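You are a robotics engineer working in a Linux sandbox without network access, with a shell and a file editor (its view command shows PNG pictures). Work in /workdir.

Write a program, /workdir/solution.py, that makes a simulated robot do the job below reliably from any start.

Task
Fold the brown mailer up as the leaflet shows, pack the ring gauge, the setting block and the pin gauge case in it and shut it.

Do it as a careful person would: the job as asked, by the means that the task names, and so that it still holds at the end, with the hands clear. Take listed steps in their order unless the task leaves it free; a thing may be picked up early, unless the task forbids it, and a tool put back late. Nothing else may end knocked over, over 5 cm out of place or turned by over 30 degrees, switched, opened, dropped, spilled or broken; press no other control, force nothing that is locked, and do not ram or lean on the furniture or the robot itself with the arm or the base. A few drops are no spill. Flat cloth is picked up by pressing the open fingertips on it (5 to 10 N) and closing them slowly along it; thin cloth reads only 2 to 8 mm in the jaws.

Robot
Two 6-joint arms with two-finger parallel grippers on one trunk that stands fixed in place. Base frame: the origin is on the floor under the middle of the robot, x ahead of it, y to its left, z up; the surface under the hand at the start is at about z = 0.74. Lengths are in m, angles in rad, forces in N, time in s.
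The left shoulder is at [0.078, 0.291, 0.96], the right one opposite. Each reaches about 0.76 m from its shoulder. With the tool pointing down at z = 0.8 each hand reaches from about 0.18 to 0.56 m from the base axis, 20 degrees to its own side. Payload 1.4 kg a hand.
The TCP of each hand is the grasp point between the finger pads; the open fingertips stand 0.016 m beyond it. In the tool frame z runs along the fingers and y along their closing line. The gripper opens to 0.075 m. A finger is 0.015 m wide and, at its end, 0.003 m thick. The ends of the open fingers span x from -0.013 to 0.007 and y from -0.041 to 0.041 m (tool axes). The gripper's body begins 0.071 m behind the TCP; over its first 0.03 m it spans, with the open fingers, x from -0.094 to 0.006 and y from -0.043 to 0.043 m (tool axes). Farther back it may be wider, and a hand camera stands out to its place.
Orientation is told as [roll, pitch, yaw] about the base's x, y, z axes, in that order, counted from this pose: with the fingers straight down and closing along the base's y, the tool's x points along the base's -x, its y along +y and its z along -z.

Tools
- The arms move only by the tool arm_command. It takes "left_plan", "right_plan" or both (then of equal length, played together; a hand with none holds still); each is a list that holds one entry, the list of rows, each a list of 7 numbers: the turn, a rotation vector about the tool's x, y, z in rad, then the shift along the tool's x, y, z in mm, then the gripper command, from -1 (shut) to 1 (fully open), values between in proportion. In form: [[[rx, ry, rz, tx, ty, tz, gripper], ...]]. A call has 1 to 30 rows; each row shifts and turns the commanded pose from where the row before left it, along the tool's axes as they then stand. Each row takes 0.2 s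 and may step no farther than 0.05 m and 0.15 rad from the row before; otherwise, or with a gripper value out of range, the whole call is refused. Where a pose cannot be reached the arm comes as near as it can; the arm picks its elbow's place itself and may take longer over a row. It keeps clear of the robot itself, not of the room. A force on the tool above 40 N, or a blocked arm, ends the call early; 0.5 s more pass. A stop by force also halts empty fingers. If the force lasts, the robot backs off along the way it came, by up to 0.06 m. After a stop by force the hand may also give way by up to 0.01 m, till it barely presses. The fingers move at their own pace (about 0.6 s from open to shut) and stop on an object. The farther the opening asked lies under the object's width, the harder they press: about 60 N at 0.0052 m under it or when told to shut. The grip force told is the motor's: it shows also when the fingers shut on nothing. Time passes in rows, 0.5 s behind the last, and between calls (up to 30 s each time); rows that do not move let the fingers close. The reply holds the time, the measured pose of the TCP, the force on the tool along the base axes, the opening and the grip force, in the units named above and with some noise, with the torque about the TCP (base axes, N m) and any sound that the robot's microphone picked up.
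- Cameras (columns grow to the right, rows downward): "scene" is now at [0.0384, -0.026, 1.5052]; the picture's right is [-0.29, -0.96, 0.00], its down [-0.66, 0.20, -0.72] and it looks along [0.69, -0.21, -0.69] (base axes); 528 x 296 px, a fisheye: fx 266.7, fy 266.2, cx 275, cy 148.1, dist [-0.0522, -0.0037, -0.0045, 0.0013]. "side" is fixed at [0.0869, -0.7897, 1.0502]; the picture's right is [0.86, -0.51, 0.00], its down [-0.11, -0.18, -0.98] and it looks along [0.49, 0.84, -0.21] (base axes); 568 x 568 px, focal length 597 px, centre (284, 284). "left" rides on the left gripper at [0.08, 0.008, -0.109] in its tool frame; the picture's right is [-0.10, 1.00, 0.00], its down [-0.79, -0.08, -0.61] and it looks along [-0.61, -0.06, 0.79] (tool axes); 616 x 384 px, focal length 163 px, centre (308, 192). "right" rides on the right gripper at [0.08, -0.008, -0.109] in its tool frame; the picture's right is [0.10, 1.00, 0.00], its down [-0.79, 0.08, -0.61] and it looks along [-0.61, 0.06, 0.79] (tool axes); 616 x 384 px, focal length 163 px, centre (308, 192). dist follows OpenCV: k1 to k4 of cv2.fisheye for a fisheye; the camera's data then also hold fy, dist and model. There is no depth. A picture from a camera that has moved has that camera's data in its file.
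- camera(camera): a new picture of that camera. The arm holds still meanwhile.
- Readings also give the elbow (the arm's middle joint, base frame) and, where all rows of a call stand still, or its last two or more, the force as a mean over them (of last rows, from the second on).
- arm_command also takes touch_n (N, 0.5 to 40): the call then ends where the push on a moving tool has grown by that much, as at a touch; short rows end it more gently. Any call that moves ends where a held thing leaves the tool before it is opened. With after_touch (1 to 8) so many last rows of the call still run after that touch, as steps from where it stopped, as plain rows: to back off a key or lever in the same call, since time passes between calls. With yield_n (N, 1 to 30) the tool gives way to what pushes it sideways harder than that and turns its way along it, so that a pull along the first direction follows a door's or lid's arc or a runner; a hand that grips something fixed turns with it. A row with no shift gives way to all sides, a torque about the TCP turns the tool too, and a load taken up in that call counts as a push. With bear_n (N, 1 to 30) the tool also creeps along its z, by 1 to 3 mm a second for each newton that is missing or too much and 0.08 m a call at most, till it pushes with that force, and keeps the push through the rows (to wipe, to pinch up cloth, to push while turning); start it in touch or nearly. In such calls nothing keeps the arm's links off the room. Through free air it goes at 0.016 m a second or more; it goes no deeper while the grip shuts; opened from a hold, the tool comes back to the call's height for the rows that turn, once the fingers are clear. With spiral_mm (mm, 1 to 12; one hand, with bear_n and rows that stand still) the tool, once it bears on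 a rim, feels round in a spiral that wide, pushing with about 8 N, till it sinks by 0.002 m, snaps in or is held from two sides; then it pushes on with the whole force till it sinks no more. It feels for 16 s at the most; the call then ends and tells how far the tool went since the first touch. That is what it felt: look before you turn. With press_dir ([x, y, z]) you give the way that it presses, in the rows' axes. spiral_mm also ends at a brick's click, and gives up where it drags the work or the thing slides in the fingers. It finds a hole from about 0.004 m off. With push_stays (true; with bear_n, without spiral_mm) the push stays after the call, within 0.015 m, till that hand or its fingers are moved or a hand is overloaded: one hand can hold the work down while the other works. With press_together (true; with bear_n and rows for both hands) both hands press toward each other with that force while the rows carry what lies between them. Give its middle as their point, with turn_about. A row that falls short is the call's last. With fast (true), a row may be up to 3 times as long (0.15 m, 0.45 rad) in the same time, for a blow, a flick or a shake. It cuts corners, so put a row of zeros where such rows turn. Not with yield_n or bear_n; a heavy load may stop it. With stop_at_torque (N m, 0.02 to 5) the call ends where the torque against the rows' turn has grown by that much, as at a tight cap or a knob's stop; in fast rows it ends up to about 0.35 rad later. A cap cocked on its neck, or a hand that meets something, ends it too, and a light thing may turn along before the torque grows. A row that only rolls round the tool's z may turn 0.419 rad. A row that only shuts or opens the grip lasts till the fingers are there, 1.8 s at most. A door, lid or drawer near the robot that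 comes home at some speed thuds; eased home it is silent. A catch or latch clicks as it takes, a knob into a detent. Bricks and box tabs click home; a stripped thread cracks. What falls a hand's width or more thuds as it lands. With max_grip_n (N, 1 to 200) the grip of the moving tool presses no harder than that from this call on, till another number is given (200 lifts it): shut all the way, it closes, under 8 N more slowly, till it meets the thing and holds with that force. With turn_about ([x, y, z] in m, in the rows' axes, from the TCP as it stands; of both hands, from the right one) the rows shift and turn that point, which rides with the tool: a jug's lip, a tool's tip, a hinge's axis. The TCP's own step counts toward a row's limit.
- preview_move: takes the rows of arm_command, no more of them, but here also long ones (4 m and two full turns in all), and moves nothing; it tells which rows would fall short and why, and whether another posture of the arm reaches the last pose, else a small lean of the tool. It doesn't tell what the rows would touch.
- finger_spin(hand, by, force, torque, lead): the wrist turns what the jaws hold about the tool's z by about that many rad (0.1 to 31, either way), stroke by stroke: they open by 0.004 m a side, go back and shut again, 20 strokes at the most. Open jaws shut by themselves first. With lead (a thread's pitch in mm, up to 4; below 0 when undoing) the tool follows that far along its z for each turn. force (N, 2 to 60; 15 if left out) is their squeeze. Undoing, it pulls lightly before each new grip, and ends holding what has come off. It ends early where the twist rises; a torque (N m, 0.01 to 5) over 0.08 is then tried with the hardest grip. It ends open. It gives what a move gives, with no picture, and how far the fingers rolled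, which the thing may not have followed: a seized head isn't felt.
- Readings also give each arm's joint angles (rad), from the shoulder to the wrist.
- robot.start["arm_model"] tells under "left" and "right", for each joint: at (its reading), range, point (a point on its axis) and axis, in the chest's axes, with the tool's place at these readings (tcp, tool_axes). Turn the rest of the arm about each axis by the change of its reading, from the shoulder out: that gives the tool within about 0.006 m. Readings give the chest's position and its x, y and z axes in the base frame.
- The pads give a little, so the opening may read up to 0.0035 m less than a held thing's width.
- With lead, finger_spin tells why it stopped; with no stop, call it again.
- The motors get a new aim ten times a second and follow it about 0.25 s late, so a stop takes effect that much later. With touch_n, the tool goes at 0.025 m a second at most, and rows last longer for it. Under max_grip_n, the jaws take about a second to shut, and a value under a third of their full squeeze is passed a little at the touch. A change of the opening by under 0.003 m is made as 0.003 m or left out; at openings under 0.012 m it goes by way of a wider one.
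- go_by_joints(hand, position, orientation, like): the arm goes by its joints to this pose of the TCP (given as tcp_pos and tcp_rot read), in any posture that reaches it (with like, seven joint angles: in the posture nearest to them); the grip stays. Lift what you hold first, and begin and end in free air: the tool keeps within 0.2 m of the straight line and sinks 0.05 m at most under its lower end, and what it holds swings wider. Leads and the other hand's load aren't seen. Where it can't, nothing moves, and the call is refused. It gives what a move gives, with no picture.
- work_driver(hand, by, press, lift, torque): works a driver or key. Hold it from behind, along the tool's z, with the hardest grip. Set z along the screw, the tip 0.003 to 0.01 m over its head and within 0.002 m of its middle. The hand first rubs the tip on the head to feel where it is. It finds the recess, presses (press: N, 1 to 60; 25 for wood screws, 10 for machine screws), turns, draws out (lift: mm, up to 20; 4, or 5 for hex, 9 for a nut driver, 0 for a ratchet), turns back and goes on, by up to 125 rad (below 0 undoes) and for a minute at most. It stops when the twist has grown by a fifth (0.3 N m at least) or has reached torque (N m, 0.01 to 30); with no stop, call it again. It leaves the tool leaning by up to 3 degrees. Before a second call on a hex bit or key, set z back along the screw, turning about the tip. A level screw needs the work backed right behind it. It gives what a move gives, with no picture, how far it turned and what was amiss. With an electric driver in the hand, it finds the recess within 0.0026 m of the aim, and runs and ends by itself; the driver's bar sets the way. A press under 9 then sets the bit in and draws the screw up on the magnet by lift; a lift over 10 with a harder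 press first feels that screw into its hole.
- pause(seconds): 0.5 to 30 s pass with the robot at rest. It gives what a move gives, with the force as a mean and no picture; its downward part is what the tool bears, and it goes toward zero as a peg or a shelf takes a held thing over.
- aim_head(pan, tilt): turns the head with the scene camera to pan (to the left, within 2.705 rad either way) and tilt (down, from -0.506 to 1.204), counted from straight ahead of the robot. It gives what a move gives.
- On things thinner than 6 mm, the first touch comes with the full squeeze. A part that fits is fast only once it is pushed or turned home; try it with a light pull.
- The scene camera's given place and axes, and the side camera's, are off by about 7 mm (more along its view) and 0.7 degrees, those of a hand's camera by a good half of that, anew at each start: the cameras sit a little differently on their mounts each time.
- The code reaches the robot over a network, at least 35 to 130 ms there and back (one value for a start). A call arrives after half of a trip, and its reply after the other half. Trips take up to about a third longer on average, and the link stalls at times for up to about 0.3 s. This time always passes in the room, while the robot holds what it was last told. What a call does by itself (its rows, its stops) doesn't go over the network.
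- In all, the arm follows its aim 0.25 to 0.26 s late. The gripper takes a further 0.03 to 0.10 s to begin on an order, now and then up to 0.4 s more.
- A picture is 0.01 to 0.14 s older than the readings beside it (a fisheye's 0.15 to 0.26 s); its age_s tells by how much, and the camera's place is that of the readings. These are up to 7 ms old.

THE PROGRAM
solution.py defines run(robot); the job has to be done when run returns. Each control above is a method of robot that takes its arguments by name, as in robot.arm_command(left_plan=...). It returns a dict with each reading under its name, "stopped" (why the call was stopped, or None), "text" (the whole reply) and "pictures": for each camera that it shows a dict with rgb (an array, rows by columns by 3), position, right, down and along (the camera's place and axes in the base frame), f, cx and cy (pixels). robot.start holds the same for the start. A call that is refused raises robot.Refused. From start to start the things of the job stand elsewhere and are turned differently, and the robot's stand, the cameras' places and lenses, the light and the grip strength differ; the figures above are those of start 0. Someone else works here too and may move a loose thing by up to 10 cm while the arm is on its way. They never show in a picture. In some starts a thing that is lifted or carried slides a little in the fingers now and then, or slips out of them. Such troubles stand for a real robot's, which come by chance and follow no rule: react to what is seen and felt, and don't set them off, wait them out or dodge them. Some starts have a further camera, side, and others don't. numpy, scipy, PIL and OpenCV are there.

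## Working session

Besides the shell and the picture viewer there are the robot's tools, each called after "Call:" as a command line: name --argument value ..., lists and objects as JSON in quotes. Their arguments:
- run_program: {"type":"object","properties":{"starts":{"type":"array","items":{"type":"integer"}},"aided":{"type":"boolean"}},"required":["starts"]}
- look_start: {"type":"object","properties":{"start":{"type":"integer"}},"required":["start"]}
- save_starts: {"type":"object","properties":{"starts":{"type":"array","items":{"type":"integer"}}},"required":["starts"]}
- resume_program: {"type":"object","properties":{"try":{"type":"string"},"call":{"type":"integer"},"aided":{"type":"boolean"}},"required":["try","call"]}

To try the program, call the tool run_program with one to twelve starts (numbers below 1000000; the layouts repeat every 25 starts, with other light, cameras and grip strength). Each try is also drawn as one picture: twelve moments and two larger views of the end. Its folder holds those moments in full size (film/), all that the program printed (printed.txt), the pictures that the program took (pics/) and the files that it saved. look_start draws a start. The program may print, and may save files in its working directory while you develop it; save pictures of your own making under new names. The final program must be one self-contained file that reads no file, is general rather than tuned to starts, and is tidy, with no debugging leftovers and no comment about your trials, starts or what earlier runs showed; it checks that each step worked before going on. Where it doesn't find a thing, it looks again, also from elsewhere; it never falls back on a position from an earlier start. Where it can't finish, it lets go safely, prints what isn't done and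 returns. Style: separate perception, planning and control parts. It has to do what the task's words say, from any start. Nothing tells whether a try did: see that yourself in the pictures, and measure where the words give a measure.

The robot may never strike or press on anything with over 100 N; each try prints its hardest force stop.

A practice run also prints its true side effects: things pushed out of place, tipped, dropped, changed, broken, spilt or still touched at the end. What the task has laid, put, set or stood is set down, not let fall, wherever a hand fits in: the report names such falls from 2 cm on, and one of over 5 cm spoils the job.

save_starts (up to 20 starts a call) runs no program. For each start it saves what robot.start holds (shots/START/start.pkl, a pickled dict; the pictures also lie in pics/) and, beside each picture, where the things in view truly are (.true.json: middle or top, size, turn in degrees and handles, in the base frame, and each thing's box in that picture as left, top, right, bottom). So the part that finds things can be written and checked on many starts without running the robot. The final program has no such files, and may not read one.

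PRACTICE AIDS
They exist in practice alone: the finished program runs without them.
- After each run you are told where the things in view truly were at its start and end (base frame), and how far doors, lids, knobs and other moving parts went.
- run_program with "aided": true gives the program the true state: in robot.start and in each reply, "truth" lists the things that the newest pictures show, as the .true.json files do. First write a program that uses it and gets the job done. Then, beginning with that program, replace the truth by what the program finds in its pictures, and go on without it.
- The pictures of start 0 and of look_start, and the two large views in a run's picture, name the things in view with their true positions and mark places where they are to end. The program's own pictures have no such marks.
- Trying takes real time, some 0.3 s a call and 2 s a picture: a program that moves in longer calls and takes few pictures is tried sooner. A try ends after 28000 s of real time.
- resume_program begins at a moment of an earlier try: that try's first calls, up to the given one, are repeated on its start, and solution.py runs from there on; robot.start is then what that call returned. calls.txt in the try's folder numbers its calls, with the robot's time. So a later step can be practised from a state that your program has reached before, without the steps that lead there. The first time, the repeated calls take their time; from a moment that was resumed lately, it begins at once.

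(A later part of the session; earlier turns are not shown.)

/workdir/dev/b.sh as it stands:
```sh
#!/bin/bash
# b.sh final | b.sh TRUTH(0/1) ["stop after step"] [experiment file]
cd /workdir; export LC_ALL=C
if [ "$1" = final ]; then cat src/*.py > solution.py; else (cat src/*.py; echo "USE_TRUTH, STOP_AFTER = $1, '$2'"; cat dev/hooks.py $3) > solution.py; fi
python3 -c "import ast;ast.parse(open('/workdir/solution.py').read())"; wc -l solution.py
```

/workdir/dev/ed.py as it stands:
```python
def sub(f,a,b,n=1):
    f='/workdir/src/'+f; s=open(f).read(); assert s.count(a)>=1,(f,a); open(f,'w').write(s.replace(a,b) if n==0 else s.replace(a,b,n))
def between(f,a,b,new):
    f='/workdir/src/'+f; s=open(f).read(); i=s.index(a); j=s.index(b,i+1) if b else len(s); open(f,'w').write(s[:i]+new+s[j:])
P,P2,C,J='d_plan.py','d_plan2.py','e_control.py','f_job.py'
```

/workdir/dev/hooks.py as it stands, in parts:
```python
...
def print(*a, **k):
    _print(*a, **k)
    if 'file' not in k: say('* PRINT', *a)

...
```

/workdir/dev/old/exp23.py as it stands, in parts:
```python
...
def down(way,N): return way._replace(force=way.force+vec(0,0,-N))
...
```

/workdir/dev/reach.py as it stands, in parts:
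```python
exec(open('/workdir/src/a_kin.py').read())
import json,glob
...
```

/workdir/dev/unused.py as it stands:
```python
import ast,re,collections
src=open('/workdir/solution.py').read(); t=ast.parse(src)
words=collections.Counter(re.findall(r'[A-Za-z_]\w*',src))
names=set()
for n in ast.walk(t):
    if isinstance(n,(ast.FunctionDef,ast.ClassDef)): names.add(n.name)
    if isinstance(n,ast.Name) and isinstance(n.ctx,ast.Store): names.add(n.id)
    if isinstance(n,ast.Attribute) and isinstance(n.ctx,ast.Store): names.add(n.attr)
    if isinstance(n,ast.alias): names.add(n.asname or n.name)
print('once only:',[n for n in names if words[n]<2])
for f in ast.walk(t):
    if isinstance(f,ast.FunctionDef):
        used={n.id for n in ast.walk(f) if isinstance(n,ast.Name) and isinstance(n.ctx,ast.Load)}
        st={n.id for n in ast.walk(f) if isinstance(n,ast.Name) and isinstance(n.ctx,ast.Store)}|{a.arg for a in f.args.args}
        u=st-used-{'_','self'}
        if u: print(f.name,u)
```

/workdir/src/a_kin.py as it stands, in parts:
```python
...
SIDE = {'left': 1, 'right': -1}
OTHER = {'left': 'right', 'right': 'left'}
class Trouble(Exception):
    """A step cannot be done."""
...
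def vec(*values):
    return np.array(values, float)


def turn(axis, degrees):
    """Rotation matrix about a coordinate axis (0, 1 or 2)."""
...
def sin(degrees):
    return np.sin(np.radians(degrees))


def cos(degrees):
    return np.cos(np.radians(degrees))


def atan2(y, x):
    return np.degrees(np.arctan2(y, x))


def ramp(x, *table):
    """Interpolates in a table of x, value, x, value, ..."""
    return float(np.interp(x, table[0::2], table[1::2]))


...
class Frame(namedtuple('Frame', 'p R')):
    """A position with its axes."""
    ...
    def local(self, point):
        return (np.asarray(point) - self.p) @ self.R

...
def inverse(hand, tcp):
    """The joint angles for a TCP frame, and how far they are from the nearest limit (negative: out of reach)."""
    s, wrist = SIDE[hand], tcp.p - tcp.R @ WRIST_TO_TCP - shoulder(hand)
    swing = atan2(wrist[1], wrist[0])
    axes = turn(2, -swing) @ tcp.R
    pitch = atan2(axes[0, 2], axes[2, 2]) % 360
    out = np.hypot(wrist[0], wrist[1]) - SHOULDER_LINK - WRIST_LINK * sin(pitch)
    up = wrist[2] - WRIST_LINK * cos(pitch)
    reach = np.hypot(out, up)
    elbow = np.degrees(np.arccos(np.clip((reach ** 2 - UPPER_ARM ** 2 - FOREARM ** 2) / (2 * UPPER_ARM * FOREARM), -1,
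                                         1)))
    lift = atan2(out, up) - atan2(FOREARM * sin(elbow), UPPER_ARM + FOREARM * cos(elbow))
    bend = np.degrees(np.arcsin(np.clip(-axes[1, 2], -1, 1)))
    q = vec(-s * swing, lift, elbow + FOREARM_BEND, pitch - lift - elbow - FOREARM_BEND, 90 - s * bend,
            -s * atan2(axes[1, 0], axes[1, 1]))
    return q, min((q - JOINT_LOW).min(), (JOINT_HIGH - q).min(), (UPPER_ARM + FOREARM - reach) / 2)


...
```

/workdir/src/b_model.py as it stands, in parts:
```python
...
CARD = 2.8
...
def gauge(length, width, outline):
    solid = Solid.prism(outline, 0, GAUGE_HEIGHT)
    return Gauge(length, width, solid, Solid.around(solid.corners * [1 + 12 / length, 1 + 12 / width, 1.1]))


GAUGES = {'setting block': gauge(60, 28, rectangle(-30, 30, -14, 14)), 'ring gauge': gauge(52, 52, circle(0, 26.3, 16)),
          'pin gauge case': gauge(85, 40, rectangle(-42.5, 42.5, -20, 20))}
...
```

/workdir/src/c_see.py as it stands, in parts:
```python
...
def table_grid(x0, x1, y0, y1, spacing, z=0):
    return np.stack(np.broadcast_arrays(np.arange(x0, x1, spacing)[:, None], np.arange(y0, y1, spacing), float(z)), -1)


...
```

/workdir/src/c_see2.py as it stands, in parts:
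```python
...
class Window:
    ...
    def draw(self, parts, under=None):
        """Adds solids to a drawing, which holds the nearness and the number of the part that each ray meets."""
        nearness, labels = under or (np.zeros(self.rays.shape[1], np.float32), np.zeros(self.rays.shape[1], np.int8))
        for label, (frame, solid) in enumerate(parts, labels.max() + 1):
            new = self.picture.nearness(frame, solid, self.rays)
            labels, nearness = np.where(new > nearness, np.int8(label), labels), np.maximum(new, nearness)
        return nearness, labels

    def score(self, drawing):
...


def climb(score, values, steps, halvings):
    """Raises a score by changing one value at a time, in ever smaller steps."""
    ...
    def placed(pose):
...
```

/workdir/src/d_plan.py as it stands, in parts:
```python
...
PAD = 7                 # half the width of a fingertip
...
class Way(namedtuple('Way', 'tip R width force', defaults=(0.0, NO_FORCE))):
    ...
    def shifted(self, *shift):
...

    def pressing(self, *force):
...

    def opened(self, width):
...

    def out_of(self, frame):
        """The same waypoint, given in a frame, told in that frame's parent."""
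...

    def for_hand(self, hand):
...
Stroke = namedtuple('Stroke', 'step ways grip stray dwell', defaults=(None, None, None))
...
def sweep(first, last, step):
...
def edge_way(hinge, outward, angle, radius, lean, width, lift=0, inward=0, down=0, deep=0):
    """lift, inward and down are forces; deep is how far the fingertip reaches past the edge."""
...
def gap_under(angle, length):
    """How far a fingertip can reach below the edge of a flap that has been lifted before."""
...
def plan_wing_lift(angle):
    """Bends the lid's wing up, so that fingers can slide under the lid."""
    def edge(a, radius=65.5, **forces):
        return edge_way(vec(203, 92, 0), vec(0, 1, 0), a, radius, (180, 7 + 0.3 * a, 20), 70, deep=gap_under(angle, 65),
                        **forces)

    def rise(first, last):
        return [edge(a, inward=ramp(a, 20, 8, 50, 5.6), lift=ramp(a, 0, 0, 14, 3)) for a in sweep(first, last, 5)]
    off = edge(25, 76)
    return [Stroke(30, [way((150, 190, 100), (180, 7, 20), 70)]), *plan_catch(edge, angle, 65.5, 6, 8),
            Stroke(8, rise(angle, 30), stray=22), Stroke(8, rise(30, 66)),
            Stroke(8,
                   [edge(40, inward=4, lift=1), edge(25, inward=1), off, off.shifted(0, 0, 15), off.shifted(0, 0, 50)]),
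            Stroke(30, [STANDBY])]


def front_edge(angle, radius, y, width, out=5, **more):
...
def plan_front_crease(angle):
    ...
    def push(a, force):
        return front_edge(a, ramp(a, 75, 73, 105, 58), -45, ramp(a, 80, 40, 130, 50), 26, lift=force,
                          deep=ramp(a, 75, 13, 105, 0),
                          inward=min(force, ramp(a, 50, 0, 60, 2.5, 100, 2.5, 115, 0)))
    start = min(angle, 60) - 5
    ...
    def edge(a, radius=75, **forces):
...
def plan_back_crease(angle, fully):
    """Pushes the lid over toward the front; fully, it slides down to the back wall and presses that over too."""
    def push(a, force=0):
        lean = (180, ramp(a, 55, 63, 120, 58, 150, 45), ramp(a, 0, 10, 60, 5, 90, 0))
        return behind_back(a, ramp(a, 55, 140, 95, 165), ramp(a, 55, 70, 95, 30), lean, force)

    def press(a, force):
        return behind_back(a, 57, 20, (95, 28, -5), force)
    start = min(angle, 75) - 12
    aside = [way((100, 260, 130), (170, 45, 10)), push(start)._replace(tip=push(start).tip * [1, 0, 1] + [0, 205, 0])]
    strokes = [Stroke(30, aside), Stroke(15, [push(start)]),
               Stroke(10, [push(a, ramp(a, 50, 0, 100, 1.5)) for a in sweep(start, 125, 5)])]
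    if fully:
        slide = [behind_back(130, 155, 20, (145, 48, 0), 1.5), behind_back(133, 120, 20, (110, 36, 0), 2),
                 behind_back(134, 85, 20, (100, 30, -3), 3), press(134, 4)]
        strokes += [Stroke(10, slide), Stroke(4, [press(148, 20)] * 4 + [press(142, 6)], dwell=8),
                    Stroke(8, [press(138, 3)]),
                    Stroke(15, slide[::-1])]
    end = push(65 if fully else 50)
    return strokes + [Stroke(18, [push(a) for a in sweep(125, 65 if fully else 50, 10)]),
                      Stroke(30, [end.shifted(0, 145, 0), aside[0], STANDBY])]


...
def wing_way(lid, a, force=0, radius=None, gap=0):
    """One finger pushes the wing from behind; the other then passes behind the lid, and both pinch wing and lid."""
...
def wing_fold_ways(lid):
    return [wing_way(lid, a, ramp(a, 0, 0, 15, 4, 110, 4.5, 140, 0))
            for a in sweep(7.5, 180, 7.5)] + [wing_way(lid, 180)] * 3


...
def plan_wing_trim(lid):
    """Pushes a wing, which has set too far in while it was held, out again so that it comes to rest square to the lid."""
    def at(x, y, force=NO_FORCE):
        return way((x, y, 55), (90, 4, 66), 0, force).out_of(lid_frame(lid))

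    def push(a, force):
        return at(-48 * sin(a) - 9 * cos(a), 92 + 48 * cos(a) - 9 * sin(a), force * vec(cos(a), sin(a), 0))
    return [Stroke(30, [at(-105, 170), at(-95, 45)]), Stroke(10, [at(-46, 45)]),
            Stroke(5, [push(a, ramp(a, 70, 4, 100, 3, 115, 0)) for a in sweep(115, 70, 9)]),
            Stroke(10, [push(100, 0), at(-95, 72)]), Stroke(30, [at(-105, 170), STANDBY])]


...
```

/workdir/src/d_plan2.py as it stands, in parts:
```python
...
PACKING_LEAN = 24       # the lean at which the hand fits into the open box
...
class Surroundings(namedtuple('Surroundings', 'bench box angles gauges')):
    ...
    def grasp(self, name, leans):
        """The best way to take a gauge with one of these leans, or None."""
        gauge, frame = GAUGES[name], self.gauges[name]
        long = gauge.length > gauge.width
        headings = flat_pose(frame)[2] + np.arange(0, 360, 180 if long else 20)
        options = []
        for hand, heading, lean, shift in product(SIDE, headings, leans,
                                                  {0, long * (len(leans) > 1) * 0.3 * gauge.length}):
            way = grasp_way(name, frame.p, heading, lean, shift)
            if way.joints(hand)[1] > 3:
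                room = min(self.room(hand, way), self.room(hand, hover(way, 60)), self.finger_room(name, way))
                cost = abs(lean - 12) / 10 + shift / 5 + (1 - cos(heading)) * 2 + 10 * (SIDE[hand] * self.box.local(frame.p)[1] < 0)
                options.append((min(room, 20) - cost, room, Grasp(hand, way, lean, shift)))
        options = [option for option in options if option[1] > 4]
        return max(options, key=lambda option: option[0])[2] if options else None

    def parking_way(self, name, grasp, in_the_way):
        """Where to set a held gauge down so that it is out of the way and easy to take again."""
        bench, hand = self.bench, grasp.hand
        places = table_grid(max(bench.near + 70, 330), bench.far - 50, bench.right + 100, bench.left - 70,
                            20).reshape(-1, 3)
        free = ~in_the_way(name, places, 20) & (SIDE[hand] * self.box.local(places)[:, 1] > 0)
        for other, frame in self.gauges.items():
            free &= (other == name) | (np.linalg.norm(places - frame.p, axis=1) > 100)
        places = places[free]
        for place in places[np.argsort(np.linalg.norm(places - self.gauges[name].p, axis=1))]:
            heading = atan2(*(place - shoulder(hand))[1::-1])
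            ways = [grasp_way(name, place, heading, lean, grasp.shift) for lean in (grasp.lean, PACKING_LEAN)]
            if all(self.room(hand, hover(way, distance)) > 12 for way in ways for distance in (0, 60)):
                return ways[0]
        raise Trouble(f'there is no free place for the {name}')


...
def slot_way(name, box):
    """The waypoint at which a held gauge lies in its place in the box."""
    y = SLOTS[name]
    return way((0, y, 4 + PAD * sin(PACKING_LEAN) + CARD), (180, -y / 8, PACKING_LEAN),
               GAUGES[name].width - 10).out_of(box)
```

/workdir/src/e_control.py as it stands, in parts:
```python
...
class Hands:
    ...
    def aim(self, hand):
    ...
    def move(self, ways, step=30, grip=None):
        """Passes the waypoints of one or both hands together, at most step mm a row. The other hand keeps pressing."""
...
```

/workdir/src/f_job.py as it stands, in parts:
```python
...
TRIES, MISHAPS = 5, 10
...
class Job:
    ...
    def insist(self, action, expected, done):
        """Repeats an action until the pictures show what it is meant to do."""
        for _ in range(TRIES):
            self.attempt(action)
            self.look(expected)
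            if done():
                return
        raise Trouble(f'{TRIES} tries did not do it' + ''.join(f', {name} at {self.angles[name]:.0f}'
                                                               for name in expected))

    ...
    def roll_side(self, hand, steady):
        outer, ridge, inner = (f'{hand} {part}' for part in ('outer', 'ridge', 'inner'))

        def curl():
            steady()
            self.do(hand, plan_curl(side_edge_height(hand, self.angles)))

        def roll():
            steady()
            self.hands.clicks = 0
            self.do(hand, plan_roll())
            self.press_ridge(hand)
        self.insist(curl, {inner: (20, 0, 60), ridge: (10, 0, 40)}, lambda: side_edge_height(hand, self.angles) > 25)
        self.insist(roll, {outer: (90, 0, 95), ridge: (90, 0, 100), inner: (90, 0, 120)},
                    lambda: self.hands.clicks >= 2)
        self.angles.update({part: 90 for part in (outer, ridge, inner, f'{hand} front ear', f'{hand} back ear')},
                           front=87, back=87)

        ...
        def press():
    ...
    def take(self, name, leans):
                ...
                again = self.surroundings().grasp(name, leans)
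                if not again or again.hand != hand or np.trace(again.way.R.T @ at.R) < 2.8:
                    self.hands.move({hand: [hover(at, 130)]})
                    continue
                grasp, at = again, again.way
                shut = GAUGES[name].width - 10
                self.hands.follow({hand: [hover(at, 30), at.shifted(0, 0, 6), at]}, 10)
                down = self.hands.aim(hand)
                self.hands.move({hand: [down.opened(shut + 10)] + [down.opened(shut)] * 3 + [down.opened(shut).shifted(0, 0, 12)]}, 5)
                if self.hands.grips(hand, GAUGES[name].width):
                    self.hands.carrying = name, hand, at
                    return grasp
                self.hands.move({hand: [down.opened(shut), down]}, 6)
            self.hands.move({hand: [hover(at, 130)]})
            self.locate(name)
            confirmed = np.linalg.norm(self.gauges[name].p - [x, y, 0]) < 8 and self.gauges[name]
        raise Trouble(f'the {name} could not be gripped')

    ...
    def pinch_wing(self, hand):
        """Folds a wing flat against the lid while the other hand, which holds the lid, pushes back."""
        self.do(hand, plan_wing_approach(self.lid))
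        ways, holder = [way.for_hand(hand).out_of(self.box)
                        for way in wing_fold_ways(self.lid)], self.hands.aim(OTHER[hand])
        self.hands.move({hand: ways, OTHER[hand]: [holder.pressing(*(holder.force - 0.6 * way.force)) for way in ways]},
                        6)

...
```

```bash
cd /workdir && PYTHONPATH=dev python3 - <<'EOF'
from ed import *
sub('src/a_kin.py', """    elbow = np.degrees(np.arccos(np.clip((reach ** 2 - UPPER_ARM ** 2 - FOREARM ** 2) / (2 * UPPER_ARM * FOREARM), -1,
                                         1)))""", """    bend = (reach ** 2 - UPPER_ARM ** 2 - FOREARM ** 2) / (2 * UPPER_ARM * FOREARM)
    elbow = np.degrees(np.arccos(np.clip(bend, -1, 1)))""")
sub(P, '''"""Pushes a wing, which has set too far in while it was held, out again so that it comes to rest square to the lid."""''', '''"""A wing sets too far in while it is held; this pushes it out again, to come to rest square to the lid."""''')
sub(P, """        return edge_way(vec(203, 92, 0), vec(0, 1, 0), a, radius, (180, 7 + 0.3 * a, 20), 70, deep=gap_under(angle, 65),
                        **forces)""", """        lean = (180, 7 + 0.3 * a, 20)
        return edge_way(vec(203, 92, 0), vec(0, 1, 0), a, radius, lean, 70, deep=gap_under(angle, 65), **forces)""")
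sub(P, """            Stroke(8,
                   [edge(40, inward=4, lift=1), edge(25, inward=1), off, off.shifted(0, 0, 15), off.shifted(0, 0, 50)]),""",
"""            Stroke(8, [edge(40, inward=4, lift=1), edge(25, inward=1), *(off.shifted(0, 0, z) for z in (0, 15, 50))]),""")
sub(P, """        return front_edge(a, ramp(a, 75, 73, 105, 58), -45, ramp(a, 80, 40, 130, 50), 26, lift=force,
                          deep=ramp(a, 75, 13, 105, 0),
                          inward=min(force, ramp(a, 50, 0, 60, 2.5, 100, 2.5, 115, 0)))""",
"""        radius, width, deep = ramp(a, 75, 73, 105, 58), ramp(a, 80, 40, 130, 50), ramp(a, 75, 13, 105, 0)
        inward = min(force, ramp(a, 50, 0, 60, 2.5, 100, 2.5, 115, 0))
        return front_edge(a, radius, -45, width, 26, lift=force, deep=deep, inward=inward)""")
sub(P, """                    Stroke(8, [press(138, 3)]),
                    Stroke(15, slide[::-1])]""", """                    Stroke(8, [press(138, 3)]), Stroke(15, slide[::-1])]""")
sub(P, """    return [wing_way(lid, a, ramp(a, 0, 0, 15, 4, 110, 4.5, 140, 0))
            for a in sweep(7.5, 180, 7.5)] + [wing_way(lid, 180)] * 3""",
"""    fold = [wing_way(lid, a, ramp(a, 0, 0, 15, 4, 110, 4.5, 140, 0)) for a in sweep(7.5, 180, 7.5)]
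    return fold + [wing_way(lid, 180)] * 3""")
sub(P2, """        options = []
        for hand, heading, lean, shift in product(SIDE, headings, leans,
                                                  {0, long * (len(leans) > 1) * 0.3 * gauge.length}):""",
"""        shifts = {0, long * (len(leans) > 1) * 0.3 * gauge.length}
        options = []
        for hand, heading, lean, shift in product(SIDE, headings, leans, shifts):""")
sub(P2, """                cost = abs(lean - 12) / 10 + shift / 5 + (1 - cos(heading)) * 2 + 10 * (SIDE[hand] * self.box.local(frame.p)[1] < 0)""",
"""                across = SIDE[hand] * self.box.local(frame.p)[1] < 0
                cost = abs(lean - 12) / 10 + shift / 5 + (1 - cos(heading)) * 2 + 10 * across""")
sub(P2, """        places = table_grid(max(bench.near + 70, 330), bench.far - 50, bench.right + 100, bench.left - 70,
                            20).reshape(-1, 3)""", """        area = max(bench.near + 70, 330), bench.far - 50, bench.right + 100, bench.left - 70
        places = table_grid(*area, 20).reshape(-1, 3)""")
sub(P2, """    return way((0, y, 4 + PAD * sin(PACKING_LEAN) + CARD), (180, -y / 8, PACKING_LEAN),
               GAUGES[name].width - 10).out_of(box)""", """    tip = (0, y, 4 + PAD * sin(PACKING_LEAN) + CARD)
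    return way(tip, (180, -y / 8, PACKING_LEAN), GAUGES[name].width - 10).out_of(box)""")
sub(J, """        raise Trouble(f'{TRIES} tries did not do it' + ''.join(f', {name} at {self.angles[name]:.0f}'
                                                               for name in expected))""",
"""        seen = ''.join(f', {name} at {self.angles[name]:.0f}' for name in expected)
        raise Trouble(f'{TRIES} tries did not do it{seen}')""")
sub(J, """                self.hands.move({hand: [down.opened(shut + 10)] + [down.opened(shut)] * 3 + [down.opened(shut).shifted(0, 0, 12)]}, 5)""",
"""                closed = down.opened(shut)
                self.hands.move({hand: [down.opened(shut + 10), closed, closed, closed, closed.shifted(0, 0, 12)]}, 5)""")
sub(J, """self.hands.move({hand: [down.opened(shut), down]}, 6)""", """self.hands.move({hand: [closed, down]}, 6)""")
sub(J, """        ways, holder = [way.for_hand(hand).out_of(self.box)
                        for way in wing_fold_ways(self.lid)], self.hands.aim(OTHER[hand])
        self.hands.move({hand: ways, OTHER[hand]: [holder.pressing(*(holder.force - 0.6 * way.force)) for way in ways]},
                        6)""", """        ways = [way.for_hand(hand).out_of(self.box) for way in wing_fold_ways(self.lid)]
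        holder = self.hands.aim(OTHER[hand])
        pushing_back = [holder.pressing(*(holder.force - 0.6 * way.force)) for way in ways]
        self.hands.move({hand: ways, OTHER[hand]: pushing_back}, 6)""")
sub(J, """        self.angles.update({part: 90 for part in (outer, ridge, inner, f'{hand} front ear', f'{hand} back ear')},
                           front=87, back=87)""", """        square = outer, ridge, inner, f'{hand} front ear', f'{hand} back ear'
        self.angles.update(dict.fromkeys(square, 90), front=87, back=87)""")
EOF
grep -n '.\{121,\}' src/*.py; sed -n 120,150p src/a_kin.py; sed -n 118,128p src/b_model.py; sed -n 105,121p src/c_see2.py; cat src/e_control.py; python3 dev/unused.py; dev/b.sh final
```

```text
src/d_plan.py:495:    """Pushes a wing, which has set too far in while it was held, out again so that it comes to rest square to the lid."""
src/d_plan2.py:59:                cost = abs(lean - 12) / 10 + shift / 5 + (1 - cos(heading)) * 2 + 10 * (SIDE[hand] * self.box.local(frame.p)[1] < 0)
src/f_job.py:413:                self.hands.move({hand: [down.opened(shut + 10)] + [down.opened(shut)] * 3 + [down.opened(shut).shifted(0, 0, 12)]}, 5)
    s = SIDE[hand]
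    axes = turn(2, -s * q[0]) @ turn(1, q[1] + q[2] + q[3]) @ turn(0, -s * (q[4] - 90)) @ turn(2, -s * q[5])
    return Frame(skeleton(hand, q)[-1] + axes @ WRIST_TO_TCP, axes)


def inverse(hand, tcp):
    """The joint angles for a TCP frame, and how far they are from the nearest limit (negative: out of reach)."""
    s, wrist = SIDE[hand], tcp.p - tcp.R @ WRIST_TO_TCP - shoulder(hand)
    swing = atan2(wrist[1], wrist[0])
    axes = turn(2, -swing) @ tcp.R
    pitch = atan2(axes[0, 2], axes[2, 2]) % 360
    out = np.hypot(wrist[0], wrist[1]) - SHOULDER_LINK - WRIST_LINK * sin(pitch)
    up = wrist[2] - WRIST_LINK * cos(pitch)
    reach = np.hypot(out, up)
    elbow = np.degrees(np.arccos(np.clip((reach ** 2 - UPPER_ARM ** 2 - FOREARM ** 2) / (2 * UPPER_ARM * FOREARM), -1,
                                         1)))
    lift = atan2(out, up) - atan2(FOREARM * sin(elbow), UPPER_ARM + FOREARM * cos(elbow))
    bend = np.degrees(np.arcsin(np.clip(-axes[1, 2], -1, 1)))
    q = vec(-s * swing, lift, elbow + FOREARM_BEND, pitch - lift - elbow - FOREARM_BEND, 90 - s * bend,
            -s * atan2(axes[1, 0], axes[1, 1]))
    return q, min((q - JOINT_LOW).min(), (JOINT_HIGH - q).min(), (UPPER_ARM + FOREARM - reach) / 2)


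def read_tcp(reply, hand):
    axes = Rotation.from_euler('xyz', reply[hand + '_tcp_rot']).as_matrix() @ TOOL_DOWN
    return Frame(to_table(reply[hand + '_tcp_pos']), axes)


def read_joints(reply, hand):
    return inverse(hand, read_tcp(reply, hand))[0]
def robot_solids(hand, q, width, with_camera):
    """One arm as a list of frames and solids."""
    tcp, ends = forward(hand, q), skeleton(hand, q)
    parts = [(tcp.then(Frame(vec(0, s * width / 2, 0), np.diag([1, s, 1]))), FINGER) for s in (1, -1)]
    parts += [(tcp, solid) for solid in HAND_BODY + [HAND_CAMERA] * with_camera]
    for a, b, solid in zip(ends, ends[1:], LINK_SOLIDS):
        along = b - a
        parts.append((Frame(a, turn(2, atan2(along[1], along[0])) @ turn(1, atan2(np.hypot(*along[:2]), along[2]))),
                      solid))
    return parts
    around = cv2.medianBlur((np.where(shown, light, np.median(light)) * 40).astype(np.uint8), 41) / 40
    within = (grid[..., :2] >= [area[0], area[2]]).all(-1) & (grid[..., :2] <= [area[1], area[3]]).all(-1)
    evidence = gauge_evidence(name, tint, light - around, in_tray) * shown
    yaws = np.arange(0, 180, 15) if gauge.length > gauge.width else [0]
    score, pose = best_match(evidence, grid, footprint(gauge.solid.distance, 72, 16), yaws, within)
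    if score < least:
        return None

    def placed(pose):
        return Frame(vec(*pose[:2], floor), turn(2, pose[2]))
    window = Window(picture, placed(pose).point(HALO), 1,
                    lambda tint, light: gauge_evidence(name, tint, light - np.median(light), in_tray) - 0.45)
    pose = climb(lambda pose: window.score(window.draw([(placed(pose), gauge.solid)])), pose,
                 [4, 4, 8 * (len(yaws) > 1)], 4)
    covered = window.draw([(placed(pose), gauge.solid)])[1] > 0
    return placed(pose) if covered.any() and window.clear[covered].mean() > 0.6 else None


# ----------------------------------------------------------------------------------------------------------------
# Control
# ----------------------------------------------------------------------------------------------------------------

JOINT_FRICTION = vec(0.3, 0.95, 0.75, 0.75, 0.6, 0.45)      # degrees that a joint trails its command
JOINT_STIFFNESS = vec(76, 76, 76, 11, 11.5, 10)             # N m per rad
ROW_SHIFT, ROW_TURN, CALL_ROWS = 49, 0.147, 30


class Arm:
    """Turns the true poses wanted of one hand into rows for its soft, slightly misread joints."""

    def __init__(self, hand, calibration, reply):
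        self.hand, self.calibration = hand, calibration
        self.contact = FINGERTIP
        self.restart(reply, 1000 * reply[hand + '_width'])

    @property
    def offsets(self):
        return self.calibration.offsets[self.hand]

    def true_tcp(self, reply):
        return forward(self.hand, read_joints(reply, self.hand) + self.offsets)

    def restart(self, reply, width):
        """Takes the measured pose as the commanded one, as the robot does after a stop."""
        tcp = self.true_tcp(reply)
        self.command = read_tcp(reply, self.hand)
        self.aim = Way(tcp.point(FINGERTIP), tcp.R, width)
        self.lead = np.zeros(6)

    def give(self, q, force):
        """How far the joints give under a force at the point of contact."""
        if not force.any():
            return np.zeros(6)
        tip = forward(self.hand, q).point(self.contact)
        levers = [(forward(self.hand, q + 0.01 * e).point(self.contact) - tip) / np.radians(0.01) for e in np.eye(6)]
        return np.degrees(np.array(levers) @ force / 1000 / JOINT_STIFFNESS)

    def row(self, way):
        q = way.joints(self.hand)[0]
        self.lead = np.clip(self.lead + 2 * (q - self.aim.joints(self.hand)[0]), -JOINT_FRICTION, JOINT_FRICTION)
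        step = self.command.inverse().then(forward(self.hand, q - self.offsets + self.lead + self.give(q, way.force)))
        spin = Rotation.from_matrix(step.R).as_rotvec()
        part = 1 / max(1, np.linalg.norm(step.p) / ROW_SHIFT, np.linalg.norm(spin) / ROW_TURN)
        self.command, self.aim = self.command.then(nudge(part * np.r_[step.p, np.degrees(spin)])), way
        return [float(v) for v in (*(part * spin), *(part * step.p), np.clip(2 * way.width / OPEN - 1, -1, 1))]


class Hands:
    """Moves both hands along waypoints in the table frame."""

    def __init__(self, robot, calibration):
        self.robot, self.reply = robot, robot.start
        self.arms = {hand: Arm(hand, calibration, self.reply) for hand in SIDE}
        self.carrying = None
        self.clicks = 0

    def aim(self, hand):
        return self.arms[hand].aim

    def tip(self, hand):
        return self.arms[hand].true_tcp(self.reply).point(FINGERTIP)

    def tips(self):
        return {hand: self.tip(hand) for hand in SIDE}

    def width(self, hand):
        return 1000 * self.reply[hand + '_width']

    def grips(self, hand, width):
        return abs(self.width(hand) + 1 - width) < 5 and self.reply[hand + '_grip_force'] > 10

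    def confirm_card(self, hand, layers):
        if not (layers - 0.7) * CARD < self.width(hand) < (layers + 2) * CARD:
            raise Mishap('the fingers missed the card')

    def sample(self, goals, step):
        """Splits a list of goals, each with a waypoint for every moving hand, into steps of one row."""
        last = {hand: self.aim(hand) for hand in goals[0]}
        path = []
        for goal in goals:
            goal, count = {hand: way.within_reach(hand) for hand, way in goal.items()}, 1
            for hand in goal:
                a, b = last[hand], goal[hand]
                spin = np.degrees(Rotation.from_matrix(a.R.T @ b.R).magnitude())
                count = max(count, np.linalg.norm(b.tip - a.tip) / step, spin / min(6, 2 + step / 4),
                            np.linalg.norm(b.force - a.force) / 3, abs(b.width - a.width) / step / 2)
            count = int(np.ceil(count - 1e-6))
            path += [{hand: last[hand].toward(goal[hand], (i + 1) / count).within_reach(hand) for hand in goal}
                     for i in range(count)]
            last = goal
        return path

    def move(self, ways, step=30, grip=None):
        """Passes the waypoints of one or both hands together, at most step mm a row. The other hand keeps pressing."""
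        path = self.sample([dict(zip(ways, goal)) for goal in zip(*ways.values())], step)
        holding = {hand: self.aim(hand) for hand in SIDE if hand not in ways and self.aim(hand).force.any()}
        for _ in range(len(path) // CALL_ROWS + 12):
            try:
                done = self.play(path[:CALL_ROWS], {'max_grip_n': grip} if grip else {})
            finally:
                if any(not self.aim(hand).force.any() for hand in holding):
                    self.play(self.sample([holding], 10)[:CALL_ROWS], {})
            if done == len(path):
                return
            path = self.sample(path[done:], step)
        raise Mishap('the hand is held up')

    def play(self, path, options):
        """Makes one call and tells how many of its rows are done. A stop slackens both arms."""
        plans = {hand + '_plan': [[self.arms[hand].row(point[hand]) for point in path]] for hand in path[0]}
        self.reply = self.robot.arm_command(**plans, **options)
        self.clicks += self.reply['text'].count('click')
        unreached = re.search(r'out of reach.*', self.reply['text'])
        stopped = self.reply['stopped'] or unreached and unreached.group()
        if not stopped:
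            return len(path)
        row = re.search(r'row (\d+)', stopped)
        done = int(row.group(1)) if row else len(path)
        for hand in SIDE:
            self.restart(hand, path[done - 1].get(hand, self.aim(hand)).width)
        short = re.search(r'short by ([\d.]+) m and ([\d.]+) rad', stopped)
        if short and float(short.group(1)) < 0.0065 and float(short.group(2)) < 0.06:
            return done
        if 'left the tool' not in stopped:
            raise Mishap('a move fell short: ' + stopped)
        if self.carrying:
            (name, _, _), self.carrying = self.carrying, None
            raise Mishap(f'the {name} slipped out of the fingers')
        return done

    def restart(self, hand, width):
        """Commands the pose that a hand is in, since a stop leaves its command unknown."""
        reply = self.reply
        self.arms[hand].restart(reply, width)
        with suppress(self.robot.Refused):
            self.reply = self.robot.go_by_joints(hand=hand, position=list(reply[hand + '_tcp_pos']),
                                                 orientation=list(reply[hand + '_tcp_rot']),
                                                 like=list(reply[hand + '_joint angles']))

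    def follow(self, ways, step, axes=(1, 1, 1)):
        """Like move, but adds to each waypoint what the tip missed the ones before by."""
        bias = {hand: np.zeros(3) for hand in ways}
        for goal in zip(*ways.values()):
            self.move({hand: [way.shifted(*bias[hand])] for hand, way in zip(ways, goal)}, step)
            for hand, way in zip(ways, goal):
                bias[hand] += 0.8 * (way.tip - self.tip(hand)) * axes
                bias[hand] /= max(1, np.linalg.norm(bias[hand]) / 22)

    def perform(self, hand, frame, strokes):
        """Plays strokes that are told for the left hand in a frame."""
        for stroke in strokes:
            self.move({hand: [way.for_hand(hand).out_of(frame) for way in stroke.ways]}, stroke.step, stroke.grip)
            if stroke.stray and np.linalg.norm(self.tip(hand) - self.aim(hand).tip) > stroke.stray:
                raise Mishap('the finger slipped off the card')
            if stroke.dwell:
                self.robot.pause(seconds=stroke.dwell)

    def back_off(self, hand):
        """Stops pressing, opens the jaws and draws the fingers out the way they point."""
        arm = self.arms[hand]
        arm.contact, tcp = FINGERTIP, arm.true_tcp(self.reply)
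        here = Way(tcp.point(FINGERTIP), tcp.R, arm.aim.width)
        pinching = arm.aim.width < 1 < self.width(hand)
        width = OPEN if self.width(hand) > 1.5 * CARD else 4 * CARD
        free = here.opened(width).shifted(0, 0, (width - self.width(hand)) / 2 * abs(tcp.R[2, 1]))
        self.move({hand: [here, free]}, 8, 200)
        if here.tip[2] < 120 or pinching:
            away = free.shifted(*(-45 * tcp.R[:, 2]))
            self.move({hand: [away, away.shifted(0, 0, max(0, 120 - away.tip[2]))]}, 12)
once only: ['run']
card_evidence {'light'}
2046 solution.pyTraceback (most recent call last):
  File "<stdin>", line 2, in <module>
  File "/workdir/dev/ed.py", line 2, in sub
    f='/workdir/src/'+f; s=open(f).read(); assert s.count(a)>=1,(f,a); open(f,'w').write(s.replace(a,b) if n==0 else s.replace(a,b,n))
                           ~~~~^^^
FileNotFoundError: [Errno 2] No such file or directory: '/workdir/src/src/a_kin.py'
```

```bash
cd /workdir && PYTHONPATH=dev python3 - <<'EOF'
from ed import *
sub('a_kin.py', """    elbow = np.degrees(np.arccos(np.clip((reach ** 2 - UPPER_ARM ** 2 - FOREARM ** 2) / (2 * UPPER_ARM * FOREARM), -1,
                                         1)))""", """    cosine = (reach ** 2 - UPPER_ARM ** 2 - FOREARM ** 2) / (2 * UPPER_ARM * FOREARM)
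    elbow = np.degrees(np.arccos(np.clip(cosine, -1, 1)))""")
sub('b_model.py', """        parts.append((Frame(a, turn(2, atan2(along[1], along[0])) @ turn(1, atan2(np.hypot(*along[:2]), along[2]))),
                      solid))""", """        axes = turn(2, atan2(along[1], along[0])) @ turn(1, atan2(np.hypot(*along[:2]), along[2]))
        parts.append((Frame(a, axes), solid))""")
sub('c_see2.py', """    pose = climb(lambda pose: window.score(window.draw([(placed(pose), gauge.solid)])), pose,
                 [4, 4, 8 * (len(yaws) > 1)], 4)""", """    steps = [4, 4, 8 * (len(yaws) > 1)]
    pose = climb(lambda pose: window.score(window.draw([(placed(pose), gauge.solid)])), pose, steps, 4)""")
sub(P, '''"""Pushes a wing, which has set too far in while it was held, out again so that it comes to rest square to the lid."""''', '''"""A wing sets too far in while it is held; this pushes it out again, to come to rest square to the lid."""''')
sub(P, """        return edge_way(vec(203, 92, 0), vec(0, 1, 0), a, radius, (180, 7 + 0.3 * a, 20), 70, deep=gap_under(angle, 65),
                        **forces)""", """        lean = (180, 7 + 0.3 * a, 20)
        return edge_way(vec(203, 92, 0), vec(0, 1, 0), a, radius, lean, 70, deep=gap_under(angle, 65), **forces)""")
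sub(P, """            Stroke(8,
                   [edge(40, inward=4, lift=1), edge(25, inward=1), off, off.shifted(0, 0, 15), off.shifted(0, 0, 50)]),""",
"""            Stroke(8, [edge(40, inward=4, lift=1), edge(25, inward=1), *(off.shifted(0, 0, z) for z in (0, 15, 50))]),""")
sub(P, """        return front_edge(a, ramp(a, 75, 73, 105, 58), -45, ramp(a, 80, 40, 130, 50), 26, lift=force,
                          deep=ramp(a, 75, 13, 105, 0),
                          inward=min(force, ramp(a, 50, 0, 60, 2.5, 100, 2.5, 115, 0)))""",
"""        radius, width, deep = ramp(a, 75, 73, 105, 58), ramp(a, 80, 40, 130, 50), ramp(a, 75, 13, 105, 0)
        inward = min(force, ramp(a, 50, 0, 60, 2.5, 100, 2.5, 115, 0))
        return front_edge(a, radius, -45, width, 26, lift=force, deep=deep, inward=inward)""")
sub(P, """                    Stroke(8, [press(138, 3)]),
                    Stroke(15, slide[::-1])]""", """                    Stroke(8, [press(138, 3)]), Stroke(15, slide[::-1])]""")
sub(P, """    return [wing_way(lid, a, ramp(a, 0, 0, 15, 4, 110, 4.5, 140, 0))
            for a in sweep(7.5, 180, 7.5)] + [wing_way(lid, 180)] * 3""",
"""    fold = [wing_way(lid, a, ramp(a, 0, 0, 15, 4, 110, 4.5, 140, 0)) for a in sweep(7.5, 180, 7.5)]
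    return fold + [wing_way(lid, 180)] * 3""")
sub(P2, """        options = []
        for hand, heading, lean, shift in product(SIDE, headings, leans,
                                                  {0, long * (len(leans) > 1) * 0.3 * gauge.length}):""",
"""        shifts = {0, long * (len(leans) > 1) * 0.3 * gauge.length}
        options = []
        for hand, heading, lean, shift in product(SIDE, headings, leans, shifts):""")
sub(P2, """                cost = abs(lean - 12) / 10 + shift / 5 + (1 - cos(heading)) * 2 + 10 * (SIDE[hand] * self.box.local(frame.p)[1] < 0)""",
"""                across = SIDE[hand] * self.box.local(frame.p)[1] < 0
                cost = abs(lean - 12) / 10 + shift / 5 + (1 - cos(heading)) * 2 + 10 * across""")
sub(P2, """        places = table_grid(max(bench.near + 70, 330), bench.far - 50, bench.right + 100, bench.left - 70,
                            20).reshape(-1, 3)""", """        area = max(bench.near + 70, 330), bench.far - 50, bench.right + 100, bench.left - 70
        places = table_grid(*area, 20).reshape(-1, 3)""")
sub(P2, """    return way((0, y, 4 + PAD * sin(PACKING_LEAN) + CARD), (180, -y / 8, PACKING_LEAN),
               GAUGES[name].width - 10).out_of(box)""", """    tip = (0, y, 4 + PAD * sin(PACKING_LEAN) + CARD)
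    return way(tip, (180, -y / 8, PACKING_LEAN), GAUGES[name].width - 10).out_of(box)""")
sub(J, """        raise Trouble(f'{TRIES} tries did not do it' + ''.join(f', {name} at {self.angles[name]:.0f}'
                                                               for name in expected))""",
"""        seen = ''.join(f', {name} at {self.angles[name]:.0f}' for name in expected)
        raise Trouble(f'{TRIES} tries did not do it{seen}')""")
sub(J, """                self.hands.move({hand: [down.opened(shut + 10)] + [down.opened(shut)] * 3 + [down.opened(shut).shifted(0, 0, 12)]}, 5)""",
"""                closed = down.opened(shut)
                self.hands.move({hand: [down.opened(shut + 10), closed, closed, closed, closed.shifted(0, 0, 12)]}, 5)""")
sub(J, """self.hands.move({hand: [down.opened(shut), down]}, 6)""", """self.hands.move({hand: [closed, down]}, 6)""")
sub(J, """        ways, holder = [way.for_hand(hand).out_of(self.box)
                        for way in wing_fold_ways(self.lid)], self.hands.aim(OTHER[hand])
        self.hands.move({hand: ways, OTHER[hand]: [holder.pressing(*(holder.force - 0.6 * way.force)) for way in ways]},
                        6)""", """        ways = [way.for_hand(hand).out_of(self.box) for way in wing_fold_ways(self.lid)]
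        holder = self.hands.aim(OTHER[hand])
        pushing_back = [holder.pressing(*(holder.force - 0.6 * way.force)) for way in ways]
        self.hands.move({hand: ways, OTHER[hand]: pushing_back}, 6)""")
sub(J, """        self.angles.update({part: 90 for part in (outer, ridge, inner, f'{hand} front ear', f'{hand} back ear')},
                           front=87, back=87)""", """        square = outer, ridge, inner, f'{hand} front ear', f'{hand} back ear'
        self.angles.update(dict.fromkeys(square, 90), front=87, back=87)""")
EOF
grep -n '.\{121,\}' src/*.py; python3 dev/unused.py; dev/b.sh final; python3 -m pyflakes solution.py 2>&1 | head; python3 -c "
import importlib.util as u
s=u.spec_from_file_location('s','solution.py');m=u.module_from_spec(s);s.loader.exec_module(m);print(m.run)"
```

```text
once only: ['run']
card_evidence {'light'}
2046 solution.py
python3.13: No module named pyflakes
<function run at 0x7f823f3d11c0>
```

Call:
run_program --starts '[100,101,102,103,104,105,106,107,108,109,110,111]' --aided false

```text
start 100: the program ran to its end; ended at 1074 s after 499 calls; force stops 0; side effects: none; picture: runs/125_start100/film.png
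truly, at the start (base frame, m): brown mailer middle [0.406, -0.03, 0.741], turned -68.0 degrees; ring gauge middle [0.526, 0.323, 0.748], turned -11.0 degrees; brown mailer inside top [0.409, -0.029, 0.743], turned -68.0 degrees; setting block middle [0.338, 0.319, 0.748], turned -43.0 degrees; pin gauge case middle [0.623, -0.304, 0.748], turned 59.0 degrees; brown mailer front wall middle [0.315, -0.067, 0.741], turned to 0.0 degrees (shut 90.0, open 0.0); brown mailer left wall top middle [0.338, 0.136, 0.741], turned to 0.0 degrees (shut 90.0, open 0.0); brown mailer left inner wall middle [0.323, 0.172, 0.741], turned to 0.0 degrees (shut 90.0, open 0.0); brown mailer left outer wall middle [0.353, 0.099, 0.741], turned to 0.0 degrees (shut 90.0, open 0.0); brown mailer right front ear middle [0.364, -0.185, 0.741], turned to -0.0 degrees (shut 90.0, open 0.0); brown mailer left back ear middle [0.447, 0.124, 0.741], turned to 0.0 degrees (shut 90.0, open 0.0); brown mailer left front ear middle [0.268, 0.051, 0.741], turned to -0.0 degrees (shut 90.0, open 0.0); brown mailer right outer wall middle [0.459, -0.16, 0.741], turned to -0.0 degrees (shut 90.0, open 0.0); brown mailer right wall top middle [0.474, -0.197, 0.741], turned to 0.0 degrees (shut 90.0, open 0.0); brown mailer left lid wing middle [0.54, 0.154, 0.741], turned to 0.0 degrees (shut 90.0, open 0.0); brown mailer back wall middle [0.496, 0.007, 0.741], turned to -0.0 degrees (shut 90.0, open 0.0)
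truly, at the end (base frame, m): brown mailer middle [0.403, 0.006, 0.741], turned -85.0 degrees; ring gauge middle [0.39, 0.053, 0.751], turned -4.0 degrees; brown mailer inside top [0.407, 0.006, 0.743], turned -85.0 degrees; setting block middle [0.404, 0.0, 0.751], turned 4.0 degrees; pin gauge case middle [0.403, -0.046, 0.751], turned 6.0 degrees; brown mailer right wall top middle [0.41, -0.094, 0.815], turned to 89.4 degrees (shut 90.0, open 0.0); brown mailer left wall top middle [0.395, 0.105, 0.814], turned to 92.0 degrees (shut 90.0, open 0.0); brown mailer right outer wall middle [0.411, -0.098, 0.778], turned to 89.6 degrees (shut 90.0, open 0.0); brown mailer right front ear middle [0.376, -0.097, 0.777], turned to 89.6 degrees (shut 90.0, open 0.0); brown mailer right inner wall middle [0.41, -0.091, 0.779], turned to 90.0 degrees (shut 90.0, open 0.0); brown mailer left outer wall middle [0.394, 0.109, 0.778], turned to 89.6 degrees (shut 90.0, open 0.0); brown mailer right back ear middle [0.444, -0.092, 0.776], turned to 89.6 degrees (shut 90.0, open 0.0); brown mailer right lid wing middle [0.411, -0.081, 0.785], turned to 100.9 degrees (shut 90.0, open 0.0); brown mailer left front ear middle [0.361, 0.103, 0.777], turned to 89.6 degrees (shut 90.0, open 0.0); brown mailer left inner wall middle [0.395, 0.102, 0.778], turned to 87.4 degrees (shut 90.0, open 0.0); brown mailer left lid wing middle [0.397, 0.098, 0.785], turned to 89.3 degrees (shut 90.0, open 0.0)
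truly, parts that move: brown mailer front wall turns from 90 (shut) to 0 (open) degrees: 0 at the start, 0 to 144.1 on the way, 89.4 at the end; brown mailer left wall top turns from 90 (shut) to 0 (open) degrees: 0 at the start, -0.7 to 94.9 on the way, 92 at the end; brown mailer left inner wall turns from 90 (shut) to 0 (open) degrees: 0 at the start, 0 to 110.6 on the way, 87.4 at the end; brown mailer left outer wall turns from 90 (shut) to 0 (open) degrees: 0 at the start, -0.5 to 90.3 on the way, 89.6 at the end; brown mailer right front ear turns from 90 (shut) to 0 (open) degrees: -0 at the start, -17.5 to 172 on the way, 89.6 at the end; brown mailer left back ear turns from 90 (shut) to 0 (open) degrees: 0 at the start, -27.8 to 172 on the way, 89.6 at the end; brown mailer left front ear turns from 90 (shut) to 0 (open) degrees: -0 at the start, -17.5 to 172 on the way, 89.6 at the end; brown mailer right outer wall turns from 90 (shut) to 0 (open) degrees: -0 at the start, -5.2 to 90.4 on the way, 89.6 at the end
The mailer is folded, packed and shut.

start 101: the program ran to its end; ended at 1108 s after 520 calls; force stops 0; side effects: none; picture: runs/125_start101/film.png
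truly, at the start (base frame, m): brown mailer middle [0.306, 0.001, 0.741], turned -108.0 degrees; ring gauge middle [0.392, 0.327, 0.748], turned -48.0 degrees; brown mailer inside top [0.309, -0.001, 0.743], turned -108.0 degrees; setting block middle [0.501, 0.241, 0.748], turned -22.0 degrees; pin gauge case middle [0.315, -0.308, 0.748], turned 179.0 degrees; brown mailer left inner wall middle [0.374, 0.209, 0.741], turned to 0.0 degrees (shut 90.0, open 0.0); brown mailer left wall top middle [0.362, 0.171, 0.741], turned to 0.0 degrees (shut 90.0, open 0.0); brown mailer right back ear middle [0.357, -0.151, 0.741], turned to 0.0 degrees (shut 90.0, open 0.0); brown mailer right outer wall middle [0.262, -0.132, 0.741], turned to -0.0 degrees (shut 90.0, open 0.0); brown mailer back wall middle [0.399, -0.03, 0.741], turned to -0.0 degrees (shut 90.0, open 0.0); brown mailer left outer wall middle [0.35, 0.133, 0.741], turned to 0.0 degrees (shut 90.0, open 0.0); brown mailer right wall top middle [0.249, -0.17, 0.741], turned to 0.0 degrees (shut 90.0, open 0.0); brown mailer left front ear middle [0.254, 0.152, 0.741], turned to -0.0 degrees (shut 90.0, open 0.0); brown mailer left back ear middle [0.437, 0.091, 0.741], turned to 0.0 degrees (shut 90.0, open 0.0); brown mailer right front ear middle [0.174, -0.09, 0.741], turned to -0.0 degrees (shut 90.0, open 0.0); brown mailer front wall middle [0.213, 0.031, 0.741], turned to 0.0 degrees (shut 90.0, open 0.0)
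truly, at the end (base frame, m): brown mailer middle [0.387, 0.008, 0.741], turned -85.0 degrees; ring gauge middle [0.377, 0.057, 0.751], turned -40.0 degrees; brown mailer inside top [0.391, 0.008, 0.743], turned -85.0 degrees; pin gauge case middle [0.393, -0.039, 0.751], turned -175.0 degrees; brown mailer right wall top middle [0.396, -0.092, 0.815], turned to 90.1 degrees (shut 90.0, open 0.0); brown mailer left wall top middle [0.378, 0.108, 0.814], turned to 91.9 degrees (shut 90.0, open 0.0); brown mailer right outer wall middle [0.396, -0.095, 0.778], turned to 89.6 degrees (shut 90.0, open 0.0); brown mailer right front ear middle [0.362, -0.095, 0.777], turned to 89.6 degrees (shut 90.0, open 0.0); brown mailer right inner wall middle [0.396, -0.088, 0.779], turned to 89.3 degrees (shut 90.0, open 0.0); brown mailer left outer wall middle [0.378, 0.111, 0.778], turned to 89.6 degrees (shut 90.0, open 0.0); brown mailer right back ear middle [0.429, -0.089, 0.776], turned to 89.6 degrees (shut 90.0, open 0.0); brown mailer left front ear middle [0.344, 0.105, 0.777], turned to 89.6 degrees (shut 90.0, open 0.0); brown mailer left inner wall middle [0.379, 0.104, 0.778], turned to 87.6 degrees (shut 90.0, open 0.0); brown mailer left lid wing middle [0.381, 0.1, 0.785], turned to 89.2 degrees (shut 90.0, open 0.0); brown mailer left back ear middle [0.412, 0.11, 0.776], turned to 89.6 degrees (shut 90.0, open 0.0); brown mailer lid middle [0.388, 0.008, 0.812], turned to 91.5 degrees (shut 90.0, open 0.0)
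truly, parts that move: brown mailer left inner wall turns from 90 (shut) to 0 (open) degrees: 0 at the start, 0 to 123.1 on the way, 87.6 at the end; brown mailer left wall top turns from 90 (shut) to 0 (open) degrees: 0 at the start, -0.8 to 93.9 on the way, 91.9 at the end; brown mailer right back ear turns from 90 (shut) to 0 (open) degrees: 0 at the start, -27.8 to 172 on the way, 89.6 at the end; brown mailer right outer wall turns from 90 (shut) to 0 (open) degrees: -0 at the start, -6 to 90.4 on the way, 89.6 at the end; brown mailer back wall turns from 90 (shut) to 0 (open) degrees: -0 at the start, -0 to 147.8 on the way, 90.7 at the end; brown mailer left outer wall turns from 90 (shut) to 0 (open) degrees: 0 at the start, -0.3 to 90.4 on the way, 89.6 at the end; brown mailer right wall top turns from 90 (shut) to 0 (open) degrees: 0 at the start, -0.9 to 92.9 on the way, 90.1 at the end; brown mailer left front ear turns from 90 (shut) to 0 (open) degrees: -0 at the start, -16.4 to 172 on the way, 89.6 at the end
The mailer is folded, packed and shut.

start 102: the program ran to its end; ended at 1088 s after 519 calls; force stops 1, the hardest at 40 N; side effects: none; picture: runs/125_start102/film.png
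truly, at the start (base frame, m): brown mailer middle [0.389, 0.031, 0.741], turned -88.0 degrees; ring gauge middle [0.727, 0.368, 0.748], turned -105.0 degrees; brown mailer inside top [0.393, 0.031, 0.743], turned -88.0 degrees; setting block middle [0.535, 0.274, 0.748], turned 149.0 degrees; pin gauge case middle [0.511, -0.377, 0.748], turned -105.0 degrees; brown mailer right front ear middle [0.297, -0.1, 0.741], turned to -0.0 degrees (shut 90.0, open 0.0); brown mailer right outer wall middle [0.394, -0.109, 0.741], turned to -0.0 degrees (shut 90.0, open 0.0); brown mailer right wall top middle [0.396, -0.149, 0.741], turned to 0.0 degrees (shut 90.0, open 0.0); brown mailer right inner wall middle [0.397, -0.188, 0.741], turned to 0.0 degrees (shut 90.0, open 0.0); brown mailer front wall middle [0.292, 0.027, 0.741], turned to 0.0 degrees (shut 90.0, open 0.0); brown mailer left wall top middle [0.383, 0.211, 0.741], turned to 0.0 degrees (shut 90.0, open 0.0); brown mailer left inner wall middle [0.382, 0.25, 0.741], turned to 0.0 degrees (shut 90.0, open 0.0); brown mailer left outer wall middle [0.385, 0.171, 0.741], turned to 0.0 degrees (shut 90.0, open 0.0); brown mailer left front ear middle [0.288, 0.155, 0.741], turned to -0.0 degrees (shut 90.0, open 0.0); brown mailer right back ear middle [0.491, -0.093, 0.741], turned to 0.0 degrees (shut 90.0, open 0.0); brown mailer left back ear middle [0.482, 0.162, 0.741], turned to 0.0 degrees (shut 90.0, open 0.0)
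truly, at the end (base frame, m): brown mailer middle [0.393, 0.001, 0.741], turned -89.0 degrees; ring gauge middle [0.388, 0.051, 0.751], turned -99.0 degrees; brown mailer inside top [0.397, 0.001, 0.743], turned -89.0 degrees; setting block middle [0.391, 0.001, 0.751], turned 180.0 degrees; pin gauge case middle [0.39, -0.045, 0.751], turned -180.0 degrees; brown mailer left wall top middle [0.391, 0.101, 0.814], turned to 92.2 degrees (shut 90.0, open 0.0); brown mailer right wall top middle [0.394, -0.099, 0.814], turned to 91.1 degrees (shut 90.0, open 0.0); brown mailer left outer wall middle [0.391, 0.105, 0.778], turned to 89.6 degrees (shut 90.0, open 0.0); brown mailer right outer wall middle [0.394, -0.102, 0.778], turned to 89.6 degrees (shut 90.0, open 0.0); brown mailer left front ear middle [0.357, 0.101, 0.777], turned to 89.6 degrees (shut 90.0, open 0.0); brown mailer left inner wall middle [0.392, 0.098, 0.778], turned to 87.3 degrees (shut 90.0, open 0.0); brown mailer left lid wing middle [0.393, 0.094, 0.785], turned to 89.3 degrees (shut 90.0, open 0.0); brown mailer right front ear middle [0.36, -0.099, 0.777], turned to 89.6 degrees (shut 90.0, open 0.0); brown mailer left back ear middle [0.425, 0.102, 0.776], turned to 89.6 degrees (shut 90.0, open 0.0); brown mailer right inner wall middle [0.394, -0.095, 0.778], turned to 88.4 degrees (shut 90.0, open 0.0); brown mailer right back ear middle [0.427, -0.098, 0.776], turned to 89.6 degrees (shut 90.0, open 0.0)
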